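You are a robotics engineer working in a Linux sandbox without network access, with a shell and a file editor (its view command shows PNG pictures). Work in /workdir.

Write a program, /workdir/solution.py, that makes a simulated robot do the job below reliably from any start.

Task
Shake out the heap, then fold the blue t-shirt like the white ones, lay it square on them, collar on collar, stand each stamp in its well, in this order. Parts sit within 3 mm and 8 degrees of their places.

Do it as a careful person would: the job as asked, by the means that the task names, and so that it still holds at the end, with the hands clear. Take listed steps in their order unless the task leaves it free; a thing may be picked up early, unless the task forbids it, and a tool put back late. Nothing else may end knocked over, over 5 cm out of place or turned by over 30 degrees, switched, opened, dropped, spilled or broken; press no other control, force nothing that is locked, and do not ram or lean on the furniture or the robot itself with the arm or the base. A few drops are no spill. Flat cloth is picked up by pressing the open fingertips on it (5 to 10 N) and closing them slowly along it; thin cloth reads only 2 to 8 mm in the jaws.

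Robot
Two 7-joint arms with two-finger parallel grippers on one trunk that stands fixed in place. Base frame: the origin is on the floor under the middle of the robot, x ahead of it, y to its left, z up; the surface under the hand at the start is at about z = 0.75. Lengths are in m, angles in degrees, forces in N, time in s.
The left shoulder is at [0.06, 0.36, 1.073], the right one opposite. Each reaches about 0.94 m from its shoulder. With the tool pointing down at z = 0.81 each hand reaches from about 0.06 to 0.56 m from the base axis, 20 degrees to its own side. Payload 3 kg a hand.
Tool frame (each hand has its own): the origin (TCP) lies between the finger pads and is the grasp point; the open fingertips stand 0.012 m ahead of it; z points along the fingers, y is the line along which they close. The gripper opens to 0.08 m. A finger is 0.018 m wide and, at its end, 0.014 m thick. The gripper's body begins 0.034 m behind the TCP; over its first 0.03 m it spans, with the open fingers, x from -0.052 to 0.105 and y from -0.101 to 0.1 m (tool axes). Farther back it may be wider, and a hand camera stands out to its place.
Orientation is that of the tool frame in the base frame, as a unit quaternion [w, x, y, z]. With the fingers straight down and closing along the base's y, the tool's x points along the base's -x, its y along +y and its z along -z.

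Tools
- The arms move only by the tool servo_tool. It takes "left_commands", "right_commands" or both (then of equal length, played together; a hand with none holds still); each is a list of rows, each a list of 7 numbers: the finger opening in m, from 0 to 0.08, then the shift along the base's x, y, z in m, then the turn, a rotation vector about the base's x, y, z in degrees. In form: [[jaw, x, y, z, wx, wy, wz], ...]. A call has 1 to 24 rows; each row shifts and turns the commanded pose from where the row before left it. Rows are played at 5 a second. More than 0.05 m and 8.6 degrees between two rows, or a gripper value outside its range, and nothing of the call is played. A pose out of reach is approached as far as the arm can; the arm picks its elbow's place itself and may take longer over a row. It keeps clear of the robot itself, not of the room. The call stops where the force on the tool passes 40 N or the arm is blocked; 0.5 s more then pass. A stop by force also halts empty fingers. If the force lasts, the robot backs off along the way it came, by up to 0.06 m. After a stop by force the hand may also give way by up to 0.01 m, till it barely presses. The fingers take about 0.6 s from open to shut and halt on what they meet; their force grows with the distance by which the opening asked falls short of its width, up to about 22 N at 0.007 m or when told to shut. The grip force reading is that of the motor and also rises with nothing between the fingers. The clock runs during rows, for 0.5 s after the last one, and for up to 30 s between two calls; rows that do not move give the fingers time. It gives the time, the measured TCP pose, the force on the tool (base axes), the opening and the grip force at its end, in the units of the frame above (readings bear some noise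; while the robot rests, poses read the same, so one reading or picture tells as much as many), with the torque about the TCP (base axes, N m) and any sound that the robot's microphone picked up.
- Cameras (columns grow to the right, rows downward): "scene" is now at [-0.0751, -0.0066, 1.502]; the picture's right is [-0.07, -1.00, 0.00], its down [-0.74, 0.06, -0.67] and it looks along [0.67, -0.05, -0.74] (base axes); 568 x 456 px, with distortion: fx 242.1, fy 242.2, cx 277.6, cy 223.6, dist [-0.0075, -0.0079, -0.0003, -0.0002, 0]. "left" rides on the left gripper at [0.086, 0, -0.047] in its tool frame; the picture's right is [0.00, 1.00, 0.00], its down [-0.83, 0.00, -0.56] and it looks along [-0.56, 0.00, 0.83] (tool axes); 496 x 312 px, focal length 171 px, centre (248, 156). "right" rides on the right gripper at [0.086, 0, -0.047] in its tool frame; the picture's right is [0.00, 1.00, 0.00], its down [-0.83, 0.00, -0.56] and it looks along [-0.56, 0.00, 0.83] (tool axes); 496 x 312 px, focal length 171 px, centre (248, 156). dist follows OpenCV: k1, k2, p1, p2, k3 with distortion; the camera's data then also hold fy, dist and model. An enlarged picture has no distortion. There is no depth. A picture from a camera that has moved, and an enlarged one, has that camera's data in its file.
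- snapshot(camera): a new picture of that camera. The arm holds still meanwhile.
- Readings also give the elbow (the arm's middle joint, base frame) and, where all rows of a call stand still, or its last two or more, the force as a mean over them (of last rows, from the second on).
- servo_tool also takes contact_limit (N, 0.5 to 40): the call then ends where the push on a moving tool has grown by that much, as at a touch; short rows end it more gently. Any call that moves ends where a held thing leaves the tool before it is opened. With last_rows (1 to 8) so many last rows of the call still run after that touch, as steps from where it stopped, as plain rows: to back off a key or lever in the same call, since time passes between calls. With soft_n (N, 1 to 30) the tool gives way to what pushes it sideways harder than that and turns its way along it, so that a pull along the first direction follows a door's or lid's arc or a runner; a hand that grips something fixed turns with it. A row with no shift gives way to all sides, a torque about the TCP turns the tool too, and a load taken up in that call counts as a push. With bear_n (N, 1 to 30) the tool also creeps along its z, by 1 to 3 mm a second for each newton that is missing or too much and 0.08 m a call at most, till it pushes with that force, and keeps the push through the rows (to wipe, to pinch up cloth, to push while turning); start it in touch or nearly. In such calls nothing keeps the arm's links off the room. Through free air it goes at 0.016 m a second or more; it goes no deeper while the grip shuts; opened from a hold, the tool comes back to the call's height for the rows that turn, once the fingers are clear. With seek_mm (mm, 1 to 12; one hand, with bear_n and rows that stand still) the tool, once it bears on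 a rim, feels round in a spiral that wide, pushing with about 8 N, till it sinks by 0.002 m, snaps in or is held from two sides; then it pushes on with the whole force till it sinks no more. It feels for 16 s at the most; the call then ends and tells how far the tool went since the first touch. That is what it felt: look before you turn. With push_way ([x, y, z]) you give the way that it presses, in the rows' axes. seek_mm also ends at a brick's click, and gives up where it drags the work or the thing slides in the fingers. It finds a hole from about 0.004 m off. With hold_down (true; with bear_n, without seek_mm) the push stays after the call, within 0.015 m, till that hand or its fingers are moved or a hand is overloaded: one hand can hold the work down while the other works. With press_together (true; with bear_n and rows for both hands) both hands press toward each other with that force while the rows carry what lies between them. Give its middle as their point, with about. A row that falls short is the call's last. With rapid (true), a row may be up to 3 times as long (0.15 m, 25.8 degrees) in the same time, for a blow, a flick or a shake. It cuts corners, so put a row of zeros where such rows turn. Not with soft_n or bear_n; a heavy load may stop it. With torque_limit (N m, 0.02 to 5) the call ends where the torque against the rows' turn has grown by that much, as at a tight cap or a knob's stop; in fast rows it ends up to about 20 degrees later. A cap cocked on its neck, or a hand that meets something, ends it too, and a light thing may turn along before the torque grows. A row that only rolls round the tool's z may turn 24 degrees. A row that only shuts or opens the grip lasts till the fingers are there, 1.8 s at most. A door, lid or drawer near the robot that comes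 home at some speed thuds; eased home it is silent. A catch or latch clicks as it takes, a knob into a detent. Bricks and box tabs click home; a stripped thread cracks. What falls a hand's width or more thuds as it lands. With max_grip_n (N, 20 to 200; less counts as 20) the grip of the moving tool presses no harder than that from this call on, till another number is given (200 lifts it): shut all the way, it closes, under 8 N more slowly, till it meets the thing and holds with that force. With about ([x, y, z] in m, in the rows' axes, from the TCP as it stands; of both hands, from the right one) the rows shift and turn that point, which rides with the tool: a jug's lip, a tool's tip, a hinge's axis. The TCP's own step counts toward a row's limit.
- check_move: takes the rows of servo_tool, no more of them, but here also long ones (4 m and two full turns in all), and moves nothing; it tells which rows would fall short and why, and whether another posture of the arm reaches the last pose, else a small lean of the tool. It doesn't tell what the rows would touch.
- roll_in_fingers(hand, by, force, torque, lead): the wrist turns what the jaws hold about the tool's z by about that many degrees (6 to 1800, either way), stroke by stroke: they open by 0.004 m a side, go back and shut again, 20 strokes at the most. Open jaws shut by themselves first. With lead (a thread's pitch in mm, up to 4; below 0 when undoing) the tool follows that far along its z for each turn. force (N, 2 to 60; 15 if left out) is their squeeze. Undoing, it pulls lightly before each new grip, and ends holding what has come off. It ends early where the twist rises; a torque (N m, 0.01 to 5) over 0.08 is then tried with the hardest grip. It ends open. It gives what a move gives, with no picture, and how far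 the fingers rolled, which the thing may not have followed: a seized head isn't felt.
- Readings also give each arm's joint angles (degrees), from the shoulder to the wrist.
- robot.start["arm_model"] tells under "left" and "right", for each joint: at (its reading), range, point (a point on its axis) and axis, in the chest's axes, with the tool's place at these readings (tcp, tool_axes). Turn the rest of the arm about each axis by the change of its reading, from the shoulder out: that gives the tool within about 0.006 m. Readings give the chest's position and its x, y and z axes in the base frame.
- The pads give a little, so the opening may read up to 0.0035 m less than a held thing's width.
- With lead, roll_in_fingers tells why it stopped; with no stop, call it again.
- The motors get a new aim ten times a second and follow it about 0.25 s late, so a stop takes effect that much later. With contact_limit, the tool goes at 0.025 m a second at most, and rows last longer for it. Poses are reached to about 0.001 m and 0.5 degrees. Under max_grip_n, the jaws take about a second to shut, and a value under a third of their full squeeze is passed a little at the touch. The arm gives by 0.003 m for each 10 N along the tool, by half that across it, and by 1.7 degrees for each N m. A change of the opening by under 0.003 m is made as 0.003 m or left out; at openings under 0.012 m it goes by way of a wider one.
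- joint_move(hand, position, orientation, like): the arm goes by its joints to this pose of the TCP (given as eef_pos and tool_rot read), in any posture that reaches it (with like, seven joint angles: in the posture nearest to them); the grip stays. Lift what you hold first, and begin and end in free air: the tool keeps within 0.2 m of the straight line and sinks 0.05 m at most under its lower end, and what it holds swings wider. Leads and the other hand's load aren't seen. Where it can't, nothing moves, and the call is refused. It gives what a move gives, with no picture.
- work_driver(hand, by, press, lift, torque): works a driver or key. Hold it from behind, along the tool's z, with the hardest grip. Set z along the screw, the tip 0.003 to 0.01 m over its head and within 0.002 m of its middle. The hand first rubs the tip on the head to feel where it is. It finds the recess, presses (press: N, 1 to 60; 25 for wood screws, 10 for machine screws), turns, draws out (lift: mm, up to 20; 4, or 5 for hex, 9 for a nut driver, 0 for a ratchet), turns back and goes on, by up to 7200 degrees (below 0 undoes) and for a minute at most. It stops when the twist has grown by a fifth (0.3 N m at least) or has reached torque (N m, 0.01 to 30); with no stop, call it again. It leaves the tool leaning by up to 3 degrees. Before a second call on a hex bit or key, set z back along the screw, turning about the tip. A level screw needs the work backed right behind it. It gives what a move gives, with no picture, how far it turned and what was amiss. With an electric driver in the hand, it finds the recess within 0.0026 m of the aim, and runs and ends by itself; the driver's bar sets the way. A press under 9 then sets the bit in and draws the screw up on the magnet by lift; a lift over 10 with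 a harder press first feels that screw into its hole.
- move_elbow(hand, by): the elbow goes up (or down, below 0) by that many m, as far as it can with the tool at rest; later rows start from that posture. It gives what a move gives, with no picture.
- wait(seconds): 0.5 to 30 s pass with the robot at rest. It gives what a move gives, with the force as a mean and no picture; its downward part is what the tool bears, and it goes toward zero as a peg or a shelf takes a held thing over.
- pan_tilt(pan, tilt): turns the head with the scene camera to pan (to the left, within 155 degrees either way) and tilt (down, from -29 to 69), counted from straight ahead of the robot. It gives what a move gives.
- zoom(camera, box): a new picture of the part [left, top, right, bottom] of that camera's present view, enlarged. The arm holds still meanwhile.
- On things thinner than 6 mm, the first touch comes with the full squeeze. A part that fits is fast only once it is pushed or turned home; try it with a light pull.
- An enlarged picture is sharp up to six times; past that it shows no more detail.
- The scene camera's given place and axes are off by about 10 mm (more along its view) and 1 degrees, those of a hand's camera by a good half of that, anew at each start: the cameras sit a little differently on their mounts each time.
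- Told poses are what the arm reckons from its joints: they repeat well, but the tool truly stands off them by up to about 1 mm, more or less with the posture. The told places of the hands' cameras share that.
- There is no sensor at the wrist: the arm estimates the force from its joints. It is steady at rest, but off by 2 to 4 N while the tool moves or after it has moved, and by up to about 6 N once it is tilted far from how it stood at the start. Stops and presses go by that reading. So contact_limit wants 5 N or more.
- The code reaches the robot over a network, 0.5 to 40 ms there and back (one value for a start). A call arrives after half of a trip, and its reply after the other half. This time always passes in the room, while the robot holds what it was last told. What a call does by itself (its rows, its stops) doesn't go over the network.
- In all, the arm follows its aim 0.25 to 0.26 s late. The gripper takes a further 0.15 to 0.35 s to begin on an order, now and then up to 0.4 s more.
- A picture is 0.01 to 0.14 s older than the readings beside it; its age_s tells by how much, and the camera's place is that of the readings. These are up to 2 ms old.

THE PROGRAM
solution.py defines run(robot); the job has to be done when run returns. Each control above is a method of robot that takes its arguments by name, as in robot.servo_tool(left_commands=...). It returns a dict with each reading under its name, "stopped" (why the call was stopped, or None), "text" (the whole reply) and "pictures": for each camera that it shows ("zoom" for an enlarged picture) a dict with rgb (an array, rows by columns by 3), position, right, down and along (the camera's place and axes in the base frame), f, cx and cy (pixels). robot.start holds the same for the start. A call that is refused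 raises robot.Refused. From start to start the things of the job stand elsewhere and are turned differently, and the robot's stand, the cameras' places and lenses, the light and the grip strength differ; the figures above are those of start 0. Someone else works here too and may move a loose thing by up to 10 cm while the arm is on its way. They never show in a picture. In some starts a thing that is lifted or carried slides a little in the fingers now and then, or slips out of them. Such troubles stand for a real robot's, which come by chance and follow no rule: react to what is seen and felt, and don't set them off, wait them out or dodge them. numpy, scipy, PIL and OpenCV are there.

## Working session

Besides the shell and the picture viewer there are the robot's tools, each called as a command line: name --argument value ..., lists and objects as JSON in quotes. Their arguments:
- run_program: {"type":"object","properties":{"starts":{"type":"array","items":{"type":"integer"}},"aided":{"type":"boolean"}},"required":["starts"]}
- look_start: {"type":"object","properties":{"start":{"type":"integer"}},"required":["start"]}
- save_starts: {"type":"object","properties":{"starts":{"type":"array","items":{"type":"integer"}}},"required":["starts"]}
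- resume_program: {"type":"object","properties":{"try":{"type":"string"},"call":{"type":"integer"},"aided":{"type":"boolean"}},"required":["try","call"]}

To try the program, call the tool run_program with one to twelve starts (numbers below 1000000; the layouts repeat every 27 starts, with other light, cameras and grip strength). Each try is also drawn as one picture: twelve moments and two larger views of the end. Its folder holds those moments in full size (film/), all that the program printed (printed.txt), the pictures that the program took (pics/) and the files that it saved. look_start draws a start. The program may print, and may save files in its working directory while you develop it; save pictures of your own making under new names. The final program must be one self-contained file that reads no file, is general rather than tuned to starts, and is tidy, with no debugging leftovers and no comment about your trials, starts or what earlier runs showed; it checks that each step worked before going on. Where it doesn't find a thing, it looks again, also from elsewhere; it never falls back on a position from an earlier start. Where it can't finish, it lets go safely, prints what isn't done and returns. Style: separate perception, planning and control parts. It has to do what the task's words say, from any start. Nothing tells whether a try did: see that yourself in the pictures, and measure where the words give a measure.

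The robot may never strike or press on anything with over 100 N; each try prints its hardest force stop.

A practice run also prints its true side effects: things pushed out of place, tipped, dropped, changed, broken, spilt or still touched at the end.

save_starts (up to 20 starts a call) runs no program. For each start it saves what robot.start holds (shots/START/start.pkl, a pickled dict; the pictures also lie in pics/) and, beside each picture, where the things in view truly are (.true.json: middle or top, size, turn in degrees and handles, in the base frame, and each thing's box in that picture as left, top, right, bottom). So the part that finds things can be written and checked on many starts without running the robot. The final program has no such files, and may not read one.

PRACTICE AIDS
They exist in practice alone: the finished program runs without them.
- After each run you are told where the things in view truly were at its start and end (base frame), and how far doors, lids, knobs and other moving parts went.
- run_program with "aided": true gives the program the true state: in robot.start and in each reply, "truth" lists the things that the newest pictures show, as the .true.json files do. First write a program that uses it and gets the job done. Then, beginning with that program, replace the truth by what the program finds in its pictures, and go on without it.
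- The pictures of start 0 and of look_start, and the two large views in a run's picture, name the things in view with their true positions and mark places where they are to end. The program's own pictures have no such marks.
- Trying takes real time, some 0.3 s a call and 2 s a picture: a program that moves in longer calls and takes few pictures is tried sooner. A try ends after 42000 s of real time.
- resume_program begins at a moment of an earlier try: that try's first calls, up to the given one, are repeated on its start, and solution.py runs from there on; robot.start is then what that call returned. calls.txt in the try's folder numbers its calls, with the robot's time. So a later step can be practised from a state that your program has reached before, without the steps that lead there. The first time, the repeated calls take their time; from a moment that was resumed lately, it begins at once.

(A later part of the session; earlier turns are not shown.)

```bash
cd /workdir && cat src/e4_shirt.py
```

```text
class ClothHands:
    """Pinches, carries and releases cloth."""

    def __init__(self, table):
        self.table, self.arms, self.eyes = table, table.arms, table.eyes

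    def holding(self):
        return [hand for hand in HANDS if self.arms.pose[hand].jaw == 0 and self.arms.width(hand) > 0.0012]

    def press(self, poses):
        """Sets the open fingertips on the cloth till they press on it."""
        arms = self.arms
        high, low = ({hand: pose.but(by=height * UP) for hand, pose in poses.items()} for height in (0.065, 0.018))
        arms.run(*arms.way_to(high), {**low, "rows": 3}, low)
        free = {hand: arms.force(hand)[2] for hand in poses}
        for _ in range(4):
            arms.attempt({**poses, "step": 0.006})
            push = {hand: arms.force(hand)[2] - free[hand] for hand in poses}
            LOG("    press", {h[0]: (arms.tool(h).p.round(4).tolist(), round(float(f), 1)) for h, f in push.items()})  #D
            poses = {hand: arms.pose[hand].but(by=0.0003 * (force - 8) * UP) for hand, force in push.items() if not 4 < force < 16}
            if not poses:
                return

    def follow(self, plan, jaw=0.0):
        return self.arms.attempt(*[{**{hand: pose.but(jaw=jaw) for hand, pose in zip(plan, poses)}, "step": 0.04}
                                   for poses in zip(*plan.values())], max_grip_n=200)

    def pinch_again(self, plan, pressed):
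        """Lets go of thin pinches and takes them anew, nearer to the cloth's edge."""
        outward = {hand: 0.008 * unit(at_height(poses[0].p - poses[2].p, 0)) for hand, poses in plan.items()}
        low = {hand: pressed[hand].but(by=outward[hand]) for hand in plan}
        self.follow({hand: [pressed[hand].but(by=0.012 * UP)] for hand in plan})
        self.arms.attempt({**{hand: pose.but(by=0.012 * UP) for hand, pose in low.items()}, "rows": 4}, {**low, "step": 0.005})
        self.follow({hand: [low[hand], poses[1]] for hand, poses in plan.items()})
        LOG("    again", {h[0]: self.arms.width(h) for h in plan})  #D

    def carry(self, plan, thickness=0.0):
        """Pinches the cloth at the first of each hand's poses and follows the others; False if a hand did not keep it."""
        self.press({hand: poses[0] for hand, poses in plan.items()})
        pressed = dict(self.arms.pose)
        self.follow({hand: [pressed[hand], poses[1]] for hand, poses in plan.items()})
        LOG("    pinched", {h[0]: self.arms.width(h) for h in plan})  #D
        if thickness and (thin := {hand: poses for hand, poses in plan.items() if self.arms.width(hand) < thickness}):
            self.pinch_again(thin, pressed)
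        if not set(plan) <= set(self.holding()):
            self.follow({hand: [poses[0].but(by=0.012 * UP)] for hand, poses in plan.items()})
            return False
        return self.follow({hand: poses[2:] for hand, poses in plan.items()}) and set(plan) <= set(self.holding())

    def release(self, *hands, jaw=0.035):
        opened = {hand: self.arms.pose[hand].but(jaw=jaw) for hand in hands}
        self.arms.attempt(opened, {hand: pose.but(z=max(pose.p[2], TRAVEL_HEIGHT)) for hand, pose in opened.items()})

    def within_reach(self, plan):
        """Whether the robot expects to get to a plan's pinches and to follow it."""
        way = self.arms.way_to({hand: poses[0].but(by=0.065 * UP) for hand, poses in plan.items()})
        return self.arms.can(*way, *[dict(zip(plan, poses)) for poses in zip(*plan.values())])

    def fold(self, grips, jaw):
        """Does grips together; the fingers open that far before the last point of their paths."""
        plans = fold_plans(grips, self.arms.pose, self.table.obstacles())
        if not plans:
            raise Trouble("the shirt lies out of reach")
        plan = plans[0]
        if len(plan) == 1:
            self.arms.park(other_hand(*plan))
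        elif not self.within_reach(plan):
            self.arms.park(*HANDS)
            plan = next(filter(self.within_reach, plans), plan)
        if self.carry({hand: poses[:-1] for hand, poses in plan.items()}, 0.0025):
            self.follow({hand: poses[-2:] for hand, poses in plan.items()}, jaw)
        self.release(*plan, jaw=jaw)

    def top_view(self, middle, size, z=CLOTH):
        """A view of the whole shirt from the right hand's camera, and the shirt's outline."""
        self.arms.park("left")
        for _ in range(4):
            view = self.eyes.look("right", at_height(middle, z), size, 0.92 * size, az=0, lean=24)
            self.arms.unwind("right")
            outline = shirt_outline([view], middle, z, mask=blue_mask if z == CLOTH else shirt_mask)
            if outline is None:
                outline = self.table.search("blue shirt", lambda seen: shirt_outline([seen], [0.6, -0.2], z, 0.6), "right")
            elif view.clear(view.pixels(outline + 0.03 * (outline - outline.mean(axis=0)))).all():
                return view, outline
            middle = (outline.min(axis=0) + outline.max(axis=0)) / 2
            size = min(0.62, max(size + 0.05, np.ptp(outline[:, 0]) + 0.16))
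        raise Trouble("the blue shirt could not be seen whole")


class Unfolding(ClothHands):
    """Shakes the heap out and lays the shirt open, face down, with its collar toward the robot."""

    def __init__(self, table):
        super().__init__(table)
        between = (table.board[1] + pile_outline(table.pile)[:, 1].max()) / 2
        self.middle = np.array([max(table.edge + 0.2, 0.56), max(between, table.board[1] - 0.25), CLOTH])

    def take_tip(self, hand, tips):
        """Pinches the first of the tips that the hand reaches; whether it then holds cloth."""
        table, other = self.table, other_hand(hand)
        other_arm = arm_balls(other, self.arms.pose[other])[0] + [0, 0, 0, 0.04]
        for point, inward in tips:
            if depth_inside(pile_outline(table.pile)[:4], [point])[0] > 0.004:
                point, obstacles = at_height(point, PILE_TOP + 0.003), other_arm
            else:
                point, obstacles = at_height(point, floor_at(point, table.board)), np.vstack([table.obstacles(), other_arm])
            cost, plan = plan_grips([tip_grip(hand, point, inward)], [hand], self.arms.pose, obstacles)
            LOG("  tip", hand, point.round(3), round(inward), NEAR(point))  #D
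            if cost < COST_LIMIT and point[0] > table.edge + 0.02:
                return self.carry(plan)
        return False

    def pick_up(self, toward):
        """The right hand takes the shirt by its left cuff, or else by a corner on the side that toward points to.

        Returns whether the shirt lay on the pile."""
        view, outline = self.top_view(self.middle, 0.44)
        middle, size = outline.mean(axis=0), np.ptp(outline, axis=0).max() + 0.08
        if on_pile := depth_inside(pile_outline(self.table.pile)[:4], [middle])[0] > 0.02:
            outline, toward = self.top_view(middle, 0.38, ON_PILE)[1], self.table.pile.R @ [0.1, -0.1, 0]
        elif size < 0.38:
            views = [self.eyes.look("right", middle, size, 0.36, side, az=0) for side in (-20, 20)]
            outline = shirt_outline([view, *views], middle, mask=heap_mask)
        if outline is None:
            raise Trouble("the blue shirt was moved")
        if self.take_tip("right", find_tips(outline, outline.mean(axis=0) - toward)) and on_pile:
            self.arms.run({"right": self.arms.pose["right"].but(p=at_height(self.table.pile.p, TABLE + 0.36)), "step": 0.06})
        return on_pile

    def hang(self, hand, spot):
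        """Lets the shirt hang from one hand over a spot and shakes it."""
        heights = (0.55, 0.62, 0.55, 0.62, 0.55)
        legs = [{hand: holding_pose(hand, at_height(spot, TABLE + height)), "step": 0.1} for height in heights]
        self.arms.run({hand: holding_pose(hand, at_height(self.middle, TABLE + 0.35)), "step": 0.08}, *legs)

    def trail(self, hand, start, way, end_height):
        """Hangs the shirt up and lets it trail on the table along a way."""
        self.hang(hand, start)
        spots = ((start, 0.51), (start + 0.3 * way, 0.43), (start + way, end_height))
        self.arms.run(*[{hand: holding_pose(hand, at_height(spot, TABLE + height)), "step": 0.06} for spot, height in spots])

    def take_lowest(self, hand):
        """The free hand takes the corner that hangs lowest from the other one."""
        holder = other_hand(hand)
        start, way = self.middle + [0.05, 0.015 - 0.075 * SIDE[holder], 0], np.array([-0.17, 0.31 * SIDE[holder], 0])
        self.arms.park(hand)
        self.trail(holder, start, way, 0.26)
        outline = shirt_outline([self.eyes.look(hand, start + 0.15 * way, 0.34, 0.32, az=0, lean=24)], start, reach=0.25)
        if outline is None:
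            self.free_hands()
            return False
        return self.take_tip(hand, [corner_at(outline, np.argmin(outline @ way))])

    def stretch(self):
        """Holds the shirt taut between the hands and shakes it.

        Returns their distance, the shape in which the shirt hangs and whether its front faces the robot."""
        arms, middle = self.arms, np.array([self.middle[0] - 0.09, self.middle[1], TABLE + 0.5])
        width = np.clip(np.linalg.norm(arms.pose["left"].p - arms.pose["right"].p) + 0.03, 0.3, 0.4)
        arms.run(holding_leg(middle, width, 0.08))
        apart = {hand: arms.pose[hand].but(by=[0, SIDE[hand] * (0.56 - width) / 2, 0]) for hand in HANDS}
        arms.attempt({**apart, "step": 0.01}, contact_limit=5.5)
        width = arms.tool("left").p[1] - arms.tool("right").p[1] - 0.015
        arms.run(*[holding_leg(middle + [shift, 0, shift], width, 0.14) for shift in (0, 0.05, -0.03, 0.05, -0.03, 0)])
        spots = hanging_spots(arms.tool("left").p, arms.tool("right").p)
        arms.call("wait", seconds=0.5)
        view = self.eyes.see("scene", middle - 0.17 * UP, 0.62)
        LOG("  stretch", round(width, 3), [NEAR(arms.tool(h).p) for h in HANDS])  #D
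        if len(self.holding()) < 2:
            raise Trouble("the shirt slipped out of the fingers")
        return width, hanging_shape(view, spots), shows_print(view, spots)

    def lay(self, width, way, height):
        """Draws the stretched shirt over the table, away from the robot (way 1) or toward it (-1)."""
        spots = ((-0.25, 0.41, 0.08), (-0.2, 0.28, 0.06), (0.04, 0.09, 0.06), (0.14, height, 0.04))
        self.arms.run(*[holding_leg(at_height(self.middle + [way * x, 0, 0], TABLE + z), width, step) for x, z, step in spots])

    def take_free_sleeve(self, hem_hand, width, crosswise):
        """Lays out the shirt held by a cuff and the hem, and takes the other cuff; returns the hand that takes it.

        If the shirt is held crosswise, by the wrong cuff for that hand, both hands let go and that hand takes it."""
        hand = other_hand(hem_hand) if crosswise else hem_hand
        self.lay(width, 1, 0.075)
        self.release(*{hand, hem_hand})
        if crosswise:
            self.arms.park(hem_hand)
        near = self.middle + [-0.05, 0.07 * SIDE[hem_hand], 0]
        outline = shirt_outline([self.eyes.look(hand, near, 0.36, 0.33, az=0, lean=24)], near, reach=0.25)
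        if outline is not None:
            way = np.where(outline[:, 0] < self.middle[0], outline @ [-1, SIDE[hem_hand], 0], -np.inf)
            self.take_tip(hand, [corner_at(outline, np.argmax(way))])
        return hand

    def hold_by_cuffs(self, toward):
        """Changes grip till the shirt hangs from both cuffs; returns the distance of the hands."""
        newest, by_fold = "right", False
        for _ in range(16):
            holding = self.holding()
            LOG(" holding", holding, STATE(self.arms))  #D
            with suppress(Trouble):
                if not holding:
                    by_fold = self.pick_up(toward)
                elif len(holding) == 1:
                    newest = other_hand(holding[0])
                    if self.take_lowest(newest) and by_fold:
                        self.release(holding[0])
                        by_fold = False
                else:
                    width, shape, front = self.stretch()
                    if width > 0.37 and hangs_square(shape):
                        return width
                    match = {hand: diagonal_match(shape, hand) + 0.1 * (hand == newest) for hand in HANDS}
                    LOG("    match", np.round(list(match.values()), 2))  #D
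                    if width > 0.42 and max(match.values()) > 0.62:
                        newest = self.take_free_sleeve(max(HANDS, key=match.get), width, front)
                    else:
                        self.release(other_hand(newest))
        raise Trouble("the shirt could not be taken by its cuffs")

    def hang_by_hem(self):
        """Takes the hem of the laid shirt by its corners and shakes the shirt out; returns the distance of the hands."""
        for _ in range(3):
            corners = find_hem(self.top_view(self.middle + [0.02, 0, 0], 0.54)[1])
            if corners is None:
                raise Trouble("the hem does not lie flat")
            plan = plan_grips([corner_grip(corners[hand]) for hand in HANDS], HANDS, self.arms.pose, self.table.obstacles())[1]
            LOG("  hem", [(NEAR(q[0].p), round(float(q[0].p[0]), 2)) for q in plan.values()])  #D
            if self.carry(plan):
                break
            self.release(*HANDS)
        else:
            raise Trouble("the hem could not be picked up")
        hem, width = (corners["left"] + corners["right"]) / 2, np.linalg.norm(corners["left"] - corners["right"]) - 0.015
        spots = ((0.13, 0.2, 0.06), (0.23, 0.36, 0.06), *[(0.23, z, 0.1) for z in (0.58, 0.48, 0.58, 0.48, 0.58, 0.48)])
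        self.arms.run(*[holding_leg(hem + [-x, 0, z], width, step) for x, z, step in spots])
        if len(self.holding()) < 2:
            raise Trouble("the hem slipped out of the fingers")
        return width

    def spread(self, width):
        """Lays the shirt that hangs by its hem down from the collar on; returns the frame at the middle of the hem."""
        place = folding_place(self.table.edge, self.table.board, self.table.pile)
        LOG("place", place.p.round(3), "edge", self.table.edge)  #D
        spots = ((0.44, 0.46, 0.05), (0.43, 0.41, 0.03), (0.35, 0.34, 0.05), (0.14, 0.13, 0.05), (0.017, 0.025, 0.04))
        self.arms.run(*[holding_leg(place.world([x, 0, z]), width, step) for x, z, step in spots])
        self.release(*HANDS)
        return place

    def lay_open(self):
        """Returns the frame at the middle of the hem, and the outline of the open shirt."""
        toward = np.zeros(3)
        for _ in range(4):
            try:
                self.lay(self.hold_by_cuffs(toward), -1, 0.065)
                self.release(*HANDS)
                frame = self.spread(self.hang_by_hem())
                view, outline = self.top_view(frame.world([0.19, 0, 0]), 0.56)
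                LOG("  open", TRUTH.get("blue t-shirt", {}).get("lies_open"))  #D
                if shows_print(view, level_grid(frame.world([0.27, 0, 0]), 0.09, STEP)):
                    toward = np.array([-0.1, 0.2, 0])
                elif outline_area(outline) > 0.095:
                    return frame, outline
            except Trouble as trouble:
                LOG("TROUBLE", trouble)  #D
                self.free_hands()
                toward = np.array([-0.1, -0.2, 0])
        raise Trouble("the blue shirt could not be laid open")

    def free_hands(self):
        """Lays down what the hands still hold in the middle of the free table."""
        if len(self.holding()) == 2:
            self.arms.attempt(holding_leg(at_height(self.middle, TABLE + 0.45), 0.28, 0.06))
            self.release("left")
        for hand in self.holding():
            with suppress(Trouble):
                self.arms.park(other_hand(hand))
                self.trail(hand, self.middle + [0.14, 0, 0], np.array([-0.25, 0, 0]), 0.035)
        self.arms.let_go()


class Folding(ClothHands):
    """Folds the open shirt to a packet that lies face down."""

    def fold_sides(self, frame, outline):
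        """Returns the long strip's frame and outline."""
        table, edges = self.table, {1: OPEN_EDGE, -1: OPEN_EDGE}
        for side in (1, -1):
            frame = fit_panel(outline, frame, 0.21, edges)
            for _ in range(3):
                grips = side_grips(outline, frame, side, table.edge, table.board, table.obstacles())
                LOG("  side", side, frame.p.round(3), round(heading(frame.R[:, 0])), (side_edge(outline, frame, side, np.arange(0.02, 0.41, 0.06)) * 1000).round(), len(grips))  #D
                if not grips:
                    break
                self.fold(grips, 0.018)
                outline = self.top_view(frame.world([0.19, 0, 0]), 0.56)[1]
                frame = fit_panel(outline, frame, 0.21, {-side: edges[-side]})
            edges[side] = FOLDED_EDGE
        frame = fit_panel(outline, frame, 0.34, edges)
        length, width, _ = np.ptp(frame.local(outline), axis=0)
        if length < 0.33 or width > 0.25:
            raise Trouble("the sides of the shirt did not stay folded")
        return frame, outline

    def fold_hem(self, frame, outline):
        """Returns the packet's outline, the frame at the middle of its fold, and its length."""
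        for _ in range(3):
            self.fold(hem_grips(outline, frame), 0.035)
            outline, hem = self.top_view(frame.world([0.3, 0, 0]), 0.4)[1], frame
            frame = fit_panel(outline, frame, 0.13, {1: FOLDED_EDGE, -1: FOLDED_EDGE})
            length = SHIRT_LENGTH + 0.01 - hem.local(frame.p)[0]
            LOG("  packet", frame.p.round(3), round(heading(frame.R[:, 0])), round(length, 3), frame.local(outline).min(0).round(3)[1], frame.local(outline).max(0).round(3)[:2])  #D
            if abs(length - PILE_LENGTH) < 0.04:
                return outline, frame, length
            if length < 0.4:
                break
        raise Trouble("the hem could not be folded up")


class Stacking(ClothHands):
    """Lays the packet on the pile, which is pushed into the reach of both hands for that and back afterwards."""

    def __init__(self, table):
        super().__init__(table)
        self.home = None

    def push_pile(self, side, lean, cost):
        """Pushes the pile to where its cost is least; False if there is nothing to gain."""
        arms, table = self.arms, self.table
        poses, pushed = plan_push(table.pile, side, lean, cost)
        if cost(pushed) > cost(table.pile) - 0.6:
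            return False
        arms.park("left")
        arms.travel(right=poses[0].but(z=SWING_HEIGHT))
        arms.unwind("right")
        arms.attempt(*[{"right": pose, "step": 0.035} for pose in (poses[0], *poses, poses[-1])])
        LOG("    pushed", STATE(arms).split("|")[1])  #D
        pushed = combined(arms.tool("right"), relative(tool_body(poses[-1]), pushed))
        table.pile = Body(at_height(pushed.p, PILE_TOP), turn(heading(pushed.R[:, 0]) * UP))
        back = arms.pose["right"].but(by=at_height(-0.03 * direction(arms.pose["right"].az), 0))
        arms.run(*[{"right": pose, "step": 0.035} for pose in (back, back, back.but(z=TRAVEL_HEIGHT + 0.03))])
        return True

    def fetch_pile(self, outline):
        """Pushes the pile next to the packet that has this outline."""
        table = self.table
        table.find_pile()
        self.home = self.home or table.pile
        for _ in range(3):
            LOG("  pile", table.pile.p.round(3), round(heading(table.pile.R[:, 0])), stacking_cost(table.pile, outline, table.edge).round(1))  #D
            if not self.push_pile(1, 14, lambda pile: stacking_cost(pile, outline, table.edge)):
                break
            table.find_pile()
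        if stacking_cost(table.pile, outline, table.edge) > 3:
            raise Trouble("the pile could not be brought into the reach of both hands")

    def return_pile(self, load=None):
        """Pushes the pile back to where it lay; load is the frame of the packet on it, in the pile's own."""
        def cost(pile):
            return np.hypot(np.linalg.norm(pile.p - self.home.p) / 0.02, turn_vector(pile.R @ self.home.R.T)[2] / 10)

        table = self.table
        for lean in (27, 20, 14):
            if self.home is None or cost(table.pile) < 1.2 or not self.push_pile(-1, lean, cost):
                return
            if load is None:
                with suppress(Trouble):
                    table.find_pile()
            else:
                table.pile = combined(self.inspect(load)[2], relative(load, Body(np.zeros(3), np.eye(3))))
            LOG("  returned", table.pile.p.round(3), round(heading(table.pile.R[:, 0])), round(cost(table.pile), 1))  #D

    def inspect(self, load):
        """A view of the packet that lies about at load on the pile, its outline, and the frame at the middle of its fold."""
        pile = self.table.pile
        view, outline = self.top_view(pile.p, 0.38, ON_PILE)
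        return view, outline, fit_panel(outline, combined(pile, load), 0.17, {1: FOLDED_EDGE, -1: FOLDED_EDGE})

    def lay_on_pile(self, outline, packet, length):
        hanging, laying = stacking_plan(outline, packet, length, self.table.pile)
        for _ in range(3):
            if self.carry(hanging, 0.004):
                break
            if self.arms.pose["right"].p[2] > TRAVEL_HEIGHT:
                raise Trouble("the folded shirt did not get over the pile")
            self.release(*HANDS, jaw=0.04)
        else:
            raise Trouble("the folded shirt could not be picked up")
        self.arms.call("wait", seconds=1.0)
        self.eyes.see("scene", self.table.pile.world([0.1, 0, 0.12]), 0.42)  #D
        if not self.follow(laying):
            raise Trouble("the folded shirt could not be laid down")
        self.release(*HANDS, jaw=0.04)

    def stack(self, outline, packet, length):
        """Returns the untidiness of the stacked shirt."""
        self.fetch_pile(outline)
        self.lay_on_pile(outline, packet, length)
        pile = self.table.pile
        view, outline, packet = self.inspect(Body([-PILE_LENGTH / 2, 0, 0], np.eye(3)))
        flaw = untidiness(view, outline, packet, pile)
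        self.return_pile(relative(pile, packet) if depth_inside(outline, [pile.p])[0] > 0.04 else None)
        return flaw
```

```bash
cd /workdir && cat src/c4_shirt.py src/f_main.py && cat dev/trace4.py && cat dev/run_all.py dev/build.sh dev/final.py
```

```text
CLOTH = TABLE + 0.005
SHIRT_LENGTH = 0.425
HANGING_DIAGONAL = np.array([(0.25, 0), (0.085, 0.58), (0.115, 0.66), (0.105, 1), (0, 0.94), (-0.19, 0.75), (-0.25, 0)])
HANGING_TOP = 0.09
ON_PILE = PILE_TOP + 0.015
STEP = 0.002


def level_grid(middle, reach, step):
    steps = np.arange(-reach, reach, step)
    return middle + np.stack(np.broadcast_arrays(steps[None], steps[:, None], 0), axis=-1)


def shirt_outline(views, middle, z=CLOTH, reach=0.4, mask=blue_mask):
    """Evenly spaced points round the largest patch near a place that is blue in all views, or None."""
    spots = level_grid(at_height(middle, z), reach, STEP / 2)
    blue = np.ones(spots.shape[:2], bool)
    for view in views:
        pixels = view.pixels(spots)
        blue &= (sample(ndimage.binary_opening(mask(view)).astype(np.float32), pixels) > 0.5) & view.clear(pixels)
    contours = cv2.findContours(blue.astype(np.uint8), cv2.RETR_EXTERNAL, cv2.CHAIN_APPROX_NONE)[0]
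    contour = max(contours, key=cv2.contourArea, default=None)
    if contour is None or cv2.contourArea(contour) * (STEP / 2) ** 2 < 0.003:
        return None
    outline = ndimage.gaussian_filter1d(spots[contour[:, 0, 1], contour[:, 0, 0]], 1.5, axis=0, mode="wrap")
    run = np.cumsum(np.linalg.norm(outline - np.roll(outline, 1, axis=0), axis=1))
    return np.transpose([np.interp(np.arange(0, run[-1], STEP), run, values) for values in outline.T])


def depth_inside(outline, points):
    """How far each point lies inside an outline, seen from above; negative outside."""
    contour = np.float32(outline[:, :2] * 1000)
    return np.array([cv2.pointPolygonTest(contour, (1000 * p[0], 1000 * p[1]), True) for p in points]) / 1000


def corner_at(outline, index):
    """The point at which a corner of the outline is pinched, and the heading from the corner into the cloth."""
    corner = outline[index]
    inward = unit(outline.take(index + np.r_[-14:-7, 8:15], axis=0, mode="wrap").mean(axis=0) - corner)
    if depth_inside(outline, [corner + 0.015 * inward])[0] < 0.002:
        inward = unit(outline.mean(axis=0) - corner)
    return corner + 0.022 * inward, heading(inward)


def cuff_mismatch(outline):
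    """For each outline point, how far the shape there is from the upper corner of the left cuff, seen from the back."""
    points, steps = outline[:, :2] @ [1, -1j], np.arange(-36, 15)
    model = STEP * np.where(steps < 0, steps, 1j * steps)
    seen = np.array([np.roll(points, -step) for step in steps])
    model, seen = model - model.mean(), seen - seen.mean(axis=0)
    return np.sqrt(np.mean(np.abs(seen - np.outer(model, np.exp(1j * np.angle(model.conj() @ seen)))) ** 2, axis=0))


def find_tips(outline, middle):
    """Corners by which the shirt can be picked up; those that are like that cuff and lie far from the middle come first."""
    score = np.linalg.norm(outline - middle, axis=1) - 15 * np.minimum(cuff_mismatch(outline), 0.005)
    peaks = np.nonzero(score == ndimage.maximum_filter1d(score, 25, mode="wrap"))[0]
    return [corner_at(outline, i) for i in sorted(peaks, key=lambda i: -score[i])]


def hanging_spots(left, right):
    """A grid of points, row by row downward, in the upright plane under two points."""
    sideways, down = np.arange(-0.3, 0.3, STEP), np.arange(HANGING_TOP, 0.5, STEP)
    return (left + right) / 2 + sideways[:, None] * unit(left - right) - down[:, None, None] * UP


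def hanging_shape(view, spots):
    """The cloth that is seen on a grid of hanging spots."""
    blue = ndimage.binary_fill_holes(sample(blue_mask(view).astype(np.float32), view.pixels(spots)) > 0.5)
    labels = ndimage.label(ndimage.binary_opening(blue, iterations=3))[0]
    return labels == 1 + np.argmax(np.bincount(labels.ravel(), minlength=2)[1:])


def hangs_square(shape):
    """Whether the shirt hangs with straight sides and a level hem."""
    if shape.any(axis=1).sum() * STEP < 0.15:
        return False
    LOG("    square", shape.any(axis=1).sum(), round(shape.sum() / np.prod(cv2.minAreaRect(np.float32(np.argwhere(shape)))[1]), 2))  #D
    return shape.sum() > 0.82 * np.prod(cv2.minAreaRect(np.float32(np.argwhere(shape)))[1])


def diagonal_match(shape, hem_hand):
    """How like a shape is to the shirt hanging from a corner of the hem in one hand and the far cuff in the other."""
    length = HANGING_TOP + STEP * shape.any(axis=1).sum()
    corners = (HANGING_DIAGONAL * [SIDE[hem_hand], length] - [0, HANGING_TOP]) / STEP + [shape.shape[1] / 2, 0]
    model = cv2.fillPoly(np.zeros(shape.shape, np.uint8), [np.int32(corners)], 1) > 0
    return (model & shape).sum() / (model | shape).sum()


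def shows_print(view, spots):
    """Whether the coloured marks of the shirt's front show within a grid of points."""
    blue = sample(blue_mask(view).astype(np.float32), view.pixels(spots)) > 0.5
    marked = hue_within(view, 70, 168) | hue_within(view, 245, 365)
    marked = sample((marked & (view.hsv[..., 1] > 0.25)).astype(np.float32), view.pixels(spots)) > 0.5
    LOG("    print", (marked & ndimage.binary_closing(blue, iterations=12)).sum())  #D
    return (marked & ndimage.binary_closing(blue, iterations=12)).sum() * STEP ** 2 > 0.0006


def crossings(local, axis, stations):
    """The least and the greatest value of an outline's other coordinate at stations along one axis."""
    distance = np.abs(local[:, axis, None] - stations)
    other = np.where(distance < distance.min(axis=0) + STEP, local[:, 1 - axis, None], np.nan)
    return np.nanmin(other, axis=0), np.nanmax(other, axis=0)


def fit_panel(outline, frame, length, edges):
    """The frame at the near end of cloth whose sides run straight for a length.

    edges tells for one side (1: left, -1: right) or both how far from the frame's axis it lies at a station."""
    for _ in range(3):
        local = frame.local(outline)
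        stations = np.linspace(0.04, length, 25)
        seen = dict(zip((-1, 1), crossings(local, 0, local[:, 0].min() + stations)))
        axis = np.mean([seen[side] - side * edge(stations) for side, edge in edges.items()], axis=0)
        slope, middle = theilslopes(axis, stations, method="joint")[:2]
        end = np.median(crossings(local, 1, np.linspace(seen[-1][0] + 0.02, seen[1][0] - 0.02, 15))[0])
        frame = Body(frame.world([end, middle, 0]), turn(heading([1, slope]) * UP) @ frame.R)
    return frame


def side_edge(outline, frame, side, stations):
    """How far the cloth reaches to one side of the frame's axis at stations along it."""
    return side * crossings(frame.local(outline), 0, stations)[side > 0]


def find_hem(outline):
    """The points at which the left and the right corner of a hem that lies away from the robot are pinched, or None."""
    far = outline[:, 0] > outline[:, 0].max() - 0.14
    left, right = (outline[np.argmax(np.where(far, outline @ [1, side, 0], -np.inf))] for side in (1, -1))
    if 0.27 < np.linalg.norm(left - right) < 0.35 and np.abs(depth_inside(outline, np.linspace(left, right))).max() < 0.02:
        axes = turn((heading(left - right) - 90) * UP)
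        return {"left": left - axes @ [0.015, 0.013, 0], "right": right - axes @ [0.015, -0.013, 0]}
    return None


def outline_area(outline):
    return cv2.contourArea(np.float32(outline[:, :2]))


def untidiness(view, outline, packet, pile):
    """The stacked shirt's greatest flaw as a share of what is allowed: edges, size, corners, turn, loose ends or collar."""
    chest = spot_print(view, shirt_mask(view), ON_PILE + 0.008, ("red", "green", "purple"))
    if chest is None:
        return np.inf
    on_pile, own, collar = pile.local(outline)[:, :2], packet.local(outline), chest[0].world([0.07, 0, 0])
    over = np.array([-on_pile.min(axis=0), on_pile.max(axis=0)]) - [PILE_LENGTH / 2, PILE_WIDTH / 2]
    right, left = map(np.percentile, crossings(own, 0, np.linspace(0.03, 0.19)), (72, 28))
    flaws = (np.abs(over).max() / 0.025, np.abs(over.sum(axis=0)).max() / 0.025,
             -depth_inside(outline, pile_outline(pile)[:4]).min() / 0.05, abs(turn_vector(packet.R @ pile.R.T)[2]) / 8,
             max(-own[:, 0].min(), right - own[:, 1].min(), own[:, 1].max() - left) / 0.015,
             abs(packet.local(collar)[1] - (left + right) / 2) / 0.025, abs(pile.local(collar)[1]) / 0.025)
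    LOG("  neat", (1000 * over).round().astype(int).tolist(), "w", round(1000 * (left - right)), "turn", turn_vector(packet.R @ pile.R.T)[2].round(1), "collar", round(1000 * pile.local(collar)[1]), np.round(flaws, 2), TRUTH.get("blue t-shirt", {}).get("top_z"))  #D
    return max(flaws)
def fold_shirt(table):
    """Shakes out, folds and stacks the shirt, anew if it comes out untidy."""
    unfolding, folding, stacking = Unfolding(table), Folding(table), Stacking(table)
    for limit in (0.85, 0.9, 1, 1, 1):
        open_shirt = unfolding.lay_open()
        try:
            if stacking.stack(*folding.fold_hem(*folding.fold_sides(*open_shirt))) < limit:
                return
        except Trouble as trouble:
            LOG("TROUBLE", trouble)  #D
            unfolding.free_hands()
            stacking.return_pile()
    raise Trouble("the blue shirt does not lie neatly on the pile")


def run(robot):
    arms = Arms(robot)
    try:
        table = Table(arms, Eyes(arms))
        table.survey()
    except Trouble as trouble:
        print(f"Not done: the whole job ({trouble}).")
        return
    stamps = StampWork(table)
    for job, steps in (("folding and stacking the shirt", (stamps.clear_the_way, lambda: fold_shirt(table))),
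                       ("standing the stamps in their wells", (stamps.seat_all,))):
        try:
            for step in steps:
                step()
        except Trouble as trouble:
            print(f"Not done: {job} ({trouble}).")
            arms.let_go()
    with suppress(Trouble):
        arms.park(*HANDS)
exec(open('dev/off.py').read())
rows=[]
for run in sys.argv[1:]:
    fs=sorted(glob.glob(run+'/p[0-9][0-9][0-9]_*.png'))
    L=open(run+'/log.txt').read().split('\n'); pr=[]
    for n,l in enumerate(L):
        if ' pile [' in l:
            m=n+1
            if 'press' in L[m]:
                P={}
                while 'press' in L[m]: P.update(eval(L[m].split('press')[1])); m+=1
                pr.append((P,eval(L[m].split('pinched')[1])))
    k=0
    for i,f in enumerate(fs):
        if f.endswith('lay_on_pile.png') and k<len(pr):
            j=max(n for n in range(i) if fs[n].endswith('fold_hem.png'))
            P,W=pr[k]; k+=1; c=(np.array(P['l'][0])+P['r'][0])/2
            o=shirt_outline([loadf(fs[j])],c-[0.1,0,0],CLOTH)
            ax=turn((heading(np.array(P['l'][0])-P['r'][0])-90)*UP); r=[]
            for h,s in (('l',1),('r',-1)):
                loc=(o-P[h][0])@ax
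                depth=np.mean(crossings(loc,1,np.linspace(-0.009,0.009,5)-0.003*s)[1]); side=s*crossings(loc,0,np.array([-0.01]))[s>0][0]
                r+=[W[h]*1000,depth*1000,side*1000]
            rows.append(r+[int(run.split('start')[1]),int(run[5:8])])
rows=np.array(sorted(rows)); np.set_printoptions(precision=1)
print(rows); np.set_printoptions(precision=2); print(np.corrcoef(rows[:,:6].T)[[0,3]])
print(rows.mean(0))
class Late(Trouble): pass
LIMIT=[1e9]
_call=Arms.call
def call(self,name,**k):
    r=_call(self,name,**k); CLOCK[0]=self.state['time_s']; return r
Arms.call=call
def _mark(C,name,text):
    f=getattr(C,name)
    def g(*a,**k):
        r=f(*a,**k); LOG(text); return r
    setattr(C,name,g)
_mark(StampWork,'clear_the_way','CLEARED'); _mark(Unfolding,'lay_open','OPEN'); _mark(Stacking,'stack','STACKED'); _mark(StampWork,'seat_all','SEATED')
_open=Unfolding.lay_open; _cuffs=Unfolding.stretch; _sides=Folding.fold_sides
LATE=dict(open=7200,stretch=10500,fold=10500)
def lay_open(s):
    if time.time()-T0>LATE['open']: raise KeyboardInterrupt()
    return _open(s)
def stretch(s):
    r=_cuffs(s)
    if time.time()-T0>LATE['stretch']: raise KeyboardInterrupt()
    return r
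def sides(s,*a):
    if time.time()-T0>LATE['fold']: raise KeyboardInterrupt()
    return _sides(s,*a)
Unfolding.lay_open=lay_open; Unfolding.stretch=stretch; Folding.fold_sides=sides
_run=run
def run(robot):
    try: SETUP(robot); _run(robot)
    except KeyboardInterrupt: LOG('LATE')
    except Exception: LOG('CRASH',traceback.format_exc()[-900:])
def SETUP(robot): pass
#!/bin/bash
# build.sh MAINFILE : development build with logging
cd /workdir; for f in src/[a-e]*.py dev/devhead.py "$@"; do cat $f; echo; echo; done > solution.py; python -c "exec(open('solution.py').read())"
import glob,re,os
os.chdir('/workdir')
HEAD='''"""Shakes out, folds and stacks the blue t-shirt, then stands the stamps in their wells.

The file has four parts: geometry, perception, planning and control. Lengths are in metres and angles in degrees."""
'''
parts={'b_':'Perception','d1':'Planning','e1':'Control'}; out=HEAD
for f in sorted(glob.glob('src/[a-f]*.py')):
    s=open(f).read()
    s=re.sub(r'except Trouble as trouble:\n( +LOG\("TROUBLE", trouble\)  #D)',r'except Trouble:\n\1',s)
    s=''.join(l for l in s.splitlines(True) if not l.rstrip().endswith('#D')).strip('\n')
    banner=lambda t:f'# {"-"*20} {t} {"-"*20}\n\n'
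    if f[4:6]=='a_': s=s.replace('\nHANDS = ','\n'+banner('Geometry')+'HANDS = ',1)
    elif f[4:6] in parts: s=banner(parts[f[4:6]])+s
    out+=s+'\n\n\n'
open('solution.py','w').write(out.rstrip()+'\n'); exec(compile(out,'solution.py','exec'),{})
assert not re.search(r'\b(LOG|KEEP|TRUTH|NEAR|STATE|TEXT|TRUE)\(|truth|open\(.[a-z]+\.',out)
print(len(out.splitlines()),'lines; longest',max(map(len,out.splitlines())))
```

```bash
cd /workdir && cat src/a_geom.py src/b_view.py && cat dev/off.py
```

```text
from contextlib import contextmanager, suppress
from dataclasses import dataclass
from functools import cached_property
from itertools import accumulate, permutations, product

import cv2
import numpy as np
from numpy.lib.stride_tricks import sliding_window_view
from numpy.polynomial import Polynomial
from scipy import ndimage
from scipy.optimize import least_squares
from scipy.spatial.distance import cdist
from scipy.spatial.transform import Rotation
from scipy.stats import theilslopes

HANDS = ("left", "right")
SIDE = {"left": 1, "right": -1}
SHOULDER = {"left": np.array([0.06, 0.36, 1.073]), "right": np.array([0.06, -0.36, 1.073])}
CAMERA_IN_TOOL = np.array([0.086, 0.0, -0.047])
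CAMERA_AXES = np.array([[0.0, 1.0, 0.0], [-0.829, 0.0, -0.559], [-0.559, 0.0, 0.829]]).T
UP = np.array([0.0, 0.0, 1.0])
TABLE = 0.75


def unit(v):
    v = np.asarray(v, float)
    return v / np.maximum(np.linalg.norm(v, axis=-1, keepdims=True), 1e-12)


def turn(vector):
    """Rotation matrix of a rotation vector in degrees."""
    return Rotation.from_rotvec(np.radians(vector)).as_matrix()


def turn_vector(matrix):
    return np.degrees(Rotation.from_matrix(matrix).as_rotvec())


def heading(v):
    return float(np.degrees(np.arctan2(v[1], v[0])))


def direction(angle):
    return np.array([np.cos(np.radians(angle)), np.sin(np.radians(angle))])


def wrap(angle, period=360.0):
    return (angle + period / 2) % period - period / 2


def at_height(point, z):
    return np.array([point[0], point[1], z], float)


class Pose:
    """A hand's pose: az is the heading of its camera's side, lean raises that side, roll tips it sideways.

    With arrays in its fields it stands for many poses at once."""

    def __init__(self, p, az, lean=0.0, roll=0.0, jaw=0.08):
        self.p, self.az, self.lean, self.roll, self.jaw = np.array(p, float), az, lean, roll, jaw

    @property
    def R(self):
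        angles = np.stack(np.broadcast_arrays(self.az, self.roll, -self.lean), axis=-1)
        axes = Rotation.from_euler("ZXY", angles.reshape(-1, 3), degrees=True).as_matrix() * [1, -1, -1]
        return axes.reshape(angles.shape + (3,))

    def but(self, z=None, by=(0, 0, 0), **changes):
        pose = Pose(**{**vars(self), **changes})
        pose.p += by
        if z is not None:
            pose.p[2] = z
        return pose

    def toward(self, other, s):
        mix = lambda a, b: a + (b - a) * s
        return Pose(mix(self.p, other.p), mix(self.az, other.az), mix(self.lean, other.lean),
                    mix(self.roll, other.roll), other.jaw)

    def fitted(self, p, R):
        """The pose at p with orientation R, its heading counted on from this one's."""
        az, roll, lean = Rotation.from_matrix(R * [1, -1, -1]).as_euler("ZXY", degrees=True)
        return Pose(p, self.az + wrap(az - self.az), -lean, roll, self.jaw)
class View:
    """A picture with its camera; mount is the measured error of the camera's place and axes."""

    def __init__(self, picture, camera, mount=np.zeros(6)):
        self.camera, self.rgb, self.f = camera, picture["rgb"], picture["f"]
        self.centre = np.array([picture["cx"], picture["cy"]], float)
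        self.told = (np.array(picture["position"], float),
                     np.array([picture["right"], picture["down"], picture["along"]], float).T)
        self.remount(mount)

    def remount(self, mount):
        position, axes = self.told
        self.position, self.axes = position + axes @ mount[:3], axes @ turn(mount[3:])
        return self

    def pixels(self, points):
        local = (np.asarray(points) - self.position) @ self.axes
        return self.centre + self.f * local[..., :2] / np.maximum(local[..., 2:], 1e-3)

    def rays(self, pixels):
        flat = (np.asarray(pixels, float) - self.centre) / self.f
        return flat @ self.axes[:, :2].T + self.axes[:, 2]

    def on_plane(self, pixels, point, normal=UP):
        rays = self.rays(pixels)
        return self.position + rays * ((point - self.position) @ normal / (rays @ normal))[..., None]

    def on_level(self, pixels, z):
        return self.on_plane(pixels, z * UP)

    def scale(self, point):
        """Pixels per metre at a point."""
        return self.f / max((point - self.position) @ self.axes[:, 2], 1e-3)

    def clear(self, pixels):
        """Whether pixels lie well inside the picture."""
        return np.all((pixels >= 3) & (pixels <= np.array(self.rgb.shape[1::-1]) - 4), axis=-1)

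    @cached_property
    def hsv(self):
        return cv2.cvtColor(cv2.GaussianBlur(self.rgb.astype(np.float32) / 255, (0, 0), 0.8), cv2.COLOR_RGB2HSV)

    @cached_property
    def standing_out(self):
        """Where the colour differs from that of the surroundings."""
        window = int(np.clip(0.07 * self.f / (self.position[2] - TABLE), 5, 201)) | 1
        around = cv2.cvtColor(cv2.medianBlur(self.rgb, window).astype(np.float32) / 255, cv2.COLOR_RGB2HSV)
        return np.hypot((self.hsv[..., 0] - around[..., 0]) / 4, (self.hsv[..., 1] - around[..., 1]) / 0.1) > 1

    @cached_property
    def slopes(self):
        lab = cv2.cvtColor(self.rgb.astype(np.float32) / 255, cv2.COLOR_RGB2Lab) * np.float32([1.0, 2.0, 1.2])
        lab = cv2.GaussianBlur(lab, (0, 0), 1.0)
        return cv2.Sobel(lab, -1, 1, 0, scale=0.125), cv2.Sobel(lab, -1, 0, 1, scale=0.125)


def sample(image, pixels):
    """Bilinear values of an image at pixel positions of any shape."""
    flat = np.asarray(pixels, np.float32).reshape(-1, 2)
    grid = np.zeros((-(-len(flat) // 256) * 256, 2), np.float32)
    grid[:len(flat)] = flat
    values = cv2.remap(image, grid.reshape(-1, 256, 2), None, cv2.INTER_LINEAR, borderMode=cv2.BORDER_REPLICATE)
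    return values.reshape(len(grid), -1)[:len(flat)].reshape(np.shape(pixels)[:-1] + image.shape[2:])


HUES = {"red": (-25, 14), "orange": (15, 36), "yellow": (37, 62), "green": (64, 168), "purple": (243, 330)}
VIVID = {"red": (0.9, 0.9), "orange": (0.4, 0.94), "yellow": (0.375, 0.885), "green": (0.3, 0.35), "purple": (0.25, 0.3)}


def hue_within(view, low, high):
    return (view.hsv[..., 0] - low) % 360 < high - low


def knob_mask(view, colour):
    saturation, value = view.hsv[..., 1], view.hsv[..., 2]
    weight, least = VIVID[colour]
    vivid = (saturation + weight * value > least) & (value > 0.12) & view.standing_out
    return ndimage.binary_fill_holes(hue_within(view, *HUES[colour]) & vivid).astype(np.uint8)


def blue_mask(view):
    return hue_within(view, 175, 238) & (view.hsv[..., 1] + 0.25 * view.hsv[..., 2] > 0.38) & (view.hsv[..., 2] > 0.08)


def shirt_mask(view):
    """Blue cloth without the white cloth that a colour cast makes bluish."""
    blue = blue_mask(view)
    return blue & (view.hsv[..., 1] > 0.5 * np.median(view.hsv[blue, 1])) if blue.any() else blue


def heap_mask(view):
    """Blue cloth together with the folds of it that glare has bleached."""
    bluish = (view.rgb[..., 2] > view.rgb[..., 0]) & (view.hsv[..., 2] > 0.08)
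    return ndimage.binary_dilation(ndimage.binary_opening(blue_mask(view)), iterations=15, mask=bluish)


def blobs(view, mask, z, least, most):
    """Middles and outlines, on the level z, of the mask's patches with an area between least and most."""
    found = []
    for contour in cv2.findContours(mask.astype(np.uint8), cv2.RETR_LIST, cv2.CHAIN_APPROX_NONE)[0]:
        if len(contour) < 8 or cv2.contourArea(contour, True) > 0 or view.rays(contour[:, 0])[:, 2].max() > -0.1:
            continue
        outline = view.on_level(contour[:, 0], z)[:, :2]
        moments = cv2.moments(outline.astype(np.float32))
        if least < moments["m00"] < most:
            found.append((np.array([moments["m10"], moments["m01"]]) / moments["m00"], outline))
    return found


def flat_fit(model, seen):
    """Heading and shift that carry the model's points best onto the seen ones."""
    a, b = (np.asarray(points) @ [1, 1j] for points in (model, seen))
    angle = np.angle(np.vdot(a - a.mean(), b - b.mean()))
    shift = b.mean() - a.mean() * np.exp(1j * angle)
    return np.degrees(angle), np.array([shift.real, shift.imag])
import pickle,glob,sys,os,re
os.chdir('/workdir')
for f in sorted(glob.glob('src/[a-d]*.py')): exec(compile(open(f).read(),f,'exec'))
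RUNS=[f'runs/005_start{i}' for i in (14,9,2,15,16,21,0,17,22,7,10,23)]
def load(run,tag,k=0):
    f=sorted(glob.glob(f'{run}/p[0-9][0-9][0-9]_{tag}.png'))[k]; return loadf(f)
def loadf(f):
    d=pickle.load(open(f[:-4]+'.pkl','rb')); v=View({**d['pic'],'rgb':cv2.imread(f)[...,::-1].copy()},d['cam']); v.truth=d.get('truth'); v.state=d.get('state'); v.file=f
    if 'mount' in d: v.remount(d['mount'])
    return v
np.set_printoptions(precision=4,suppress=True,linewidth=200)
NAME={'red':'round stamp','green':'square stamp','orange':'triangular stamp','purple':'hexagonal stamp','yellow':'oval stamp'}
def draw(v,P,crop=None,size=200):
    im=v.rgb[...,::-1].copy(); px=v.pixels(P)
    if crop is not None:
        c=v.pixels(crop[0]); h=crop[1]*v.scale(crop[0])/2; k=size/2/h; Mx=np.array([[k,0,size/2-k*c[0]],[0,k,size/2-k*c[1]]]); im=cv2.warpAffine(im,Mx,(size,size),flags=cv2.INTER_CUBIC); px=px*k+Mx[:,2]
    for p in px: cv2.circle(im,tuple(np.round(p*8).astype(int).clip(-30000,30000).tolist()),6,(255,255,0),-1,cv2.LINE_AA,3)
    return im
def sheet(ims,cols,out='v/a.png'):
    ims=list(ims)+[ims[0]*0]*(-len(ims)%cols); cv2.imwrite(out,np.vstack([np.hstack(ims[i:i+cols]) for i in range(0,len(ims),cols)]))
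LOG=print
def topdown(v,c,half,size=300,z=0.755):
    g=np.linspace(half,-half,size); P=np.stack(np.broadcast_arrays(c[0]+g[:,None],c[1]+g[None],z),-1); k=size/2/half
    im=(sample(v.rgb,v.pixels(P))*v.clear(v.pixels(P))[...,None]).astype(np.uint8)[...,::-1].copy()
    return im,lambda p:(int(round((half-p[1]+c[1])*k)),int(round((half-p[0]+c[0])*k)))

SHIRT_SIDE = np.array([[0.0, 0.16], [0.275, 0.152], [0.25, 0.2], [0.33, 0.236], [0.39, 0.16], [0.425, 0.06]])
SHIRT = np.vstack([SHIRT_SIDE, [[0.41, 0.0]], SHIRT_SIDE[::-1] * [1, -1]])
```

```bash
cd /workdir && python dev/trace4.py runs/028_start* runs/030_start* 2>&1 | head -60; ls runs | cut -c1-3 | uniq -c | tail -8
```

```text
[[ 2.8  9.7 28.2  5.9 19.1 29.7 44.  30. ]
 [ 2.9 13.  24.5  5.8 15.4 27.9 51.  30. ]
 [ 3.2 11.7 27.2  7.5 18.7 26.3 48.  30. ]
 [ 3.5 15.2 27.4  6.7 17.4 27.1 48.  30. ]
 [ 3.9  8.1 28.5  6.2 18.3 28.6 43.  30. ]
 [ 4.  10.8 23.5  6.1 15.6 27.2 60.  30. ]
 [ 4.  11.8 26.9  6.3 17.6 28.  58.  30. ]
 [ 4.2 15.5 28.2  6.6 19.  28.2 49.  30. ]
 [ 5.1 11.5 24.3  6.  17.  27.9 45.  30. ]
 [ 5.3 14.9 25.8  4.8 16.6 26.8 44.  30. ]
 [ 5.5 12.4 26.6  6.5 15.6 27.1 58.  30. ]
 [ 5.5 13.2 27.9  5.9 14.8 28.  39.  30. ]
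 [ 5.5 15.1 28.7  7.  19.1 28.5 52.  30. ]
 [ 5.6 18.8 27.8  5.3 14.9 26.9 44.  30. ]
 [ 5.9 14.3 26.4  5.3 14.8 27.5 46.  30. ]
 [ 6.2 14.8 27.1  5.7 13.9 28.7 43.  30. ]
 [ 6.5 14.  26.9  6.2 18.8 27.5 50.  30. ]]
[[ 1.    0.5   0.08 -0.35 -0.39 -0.12]
 [-0.35 -0.24  0.29  1.    0.59 -0.06]]
[ 4.68 13.23 26.82  6.11 16.86 27.77 48.35 30.  ]
     12 023
      2 024
     12 025
      2 026
     12 027
     12 028
     12 029
     12 030
```

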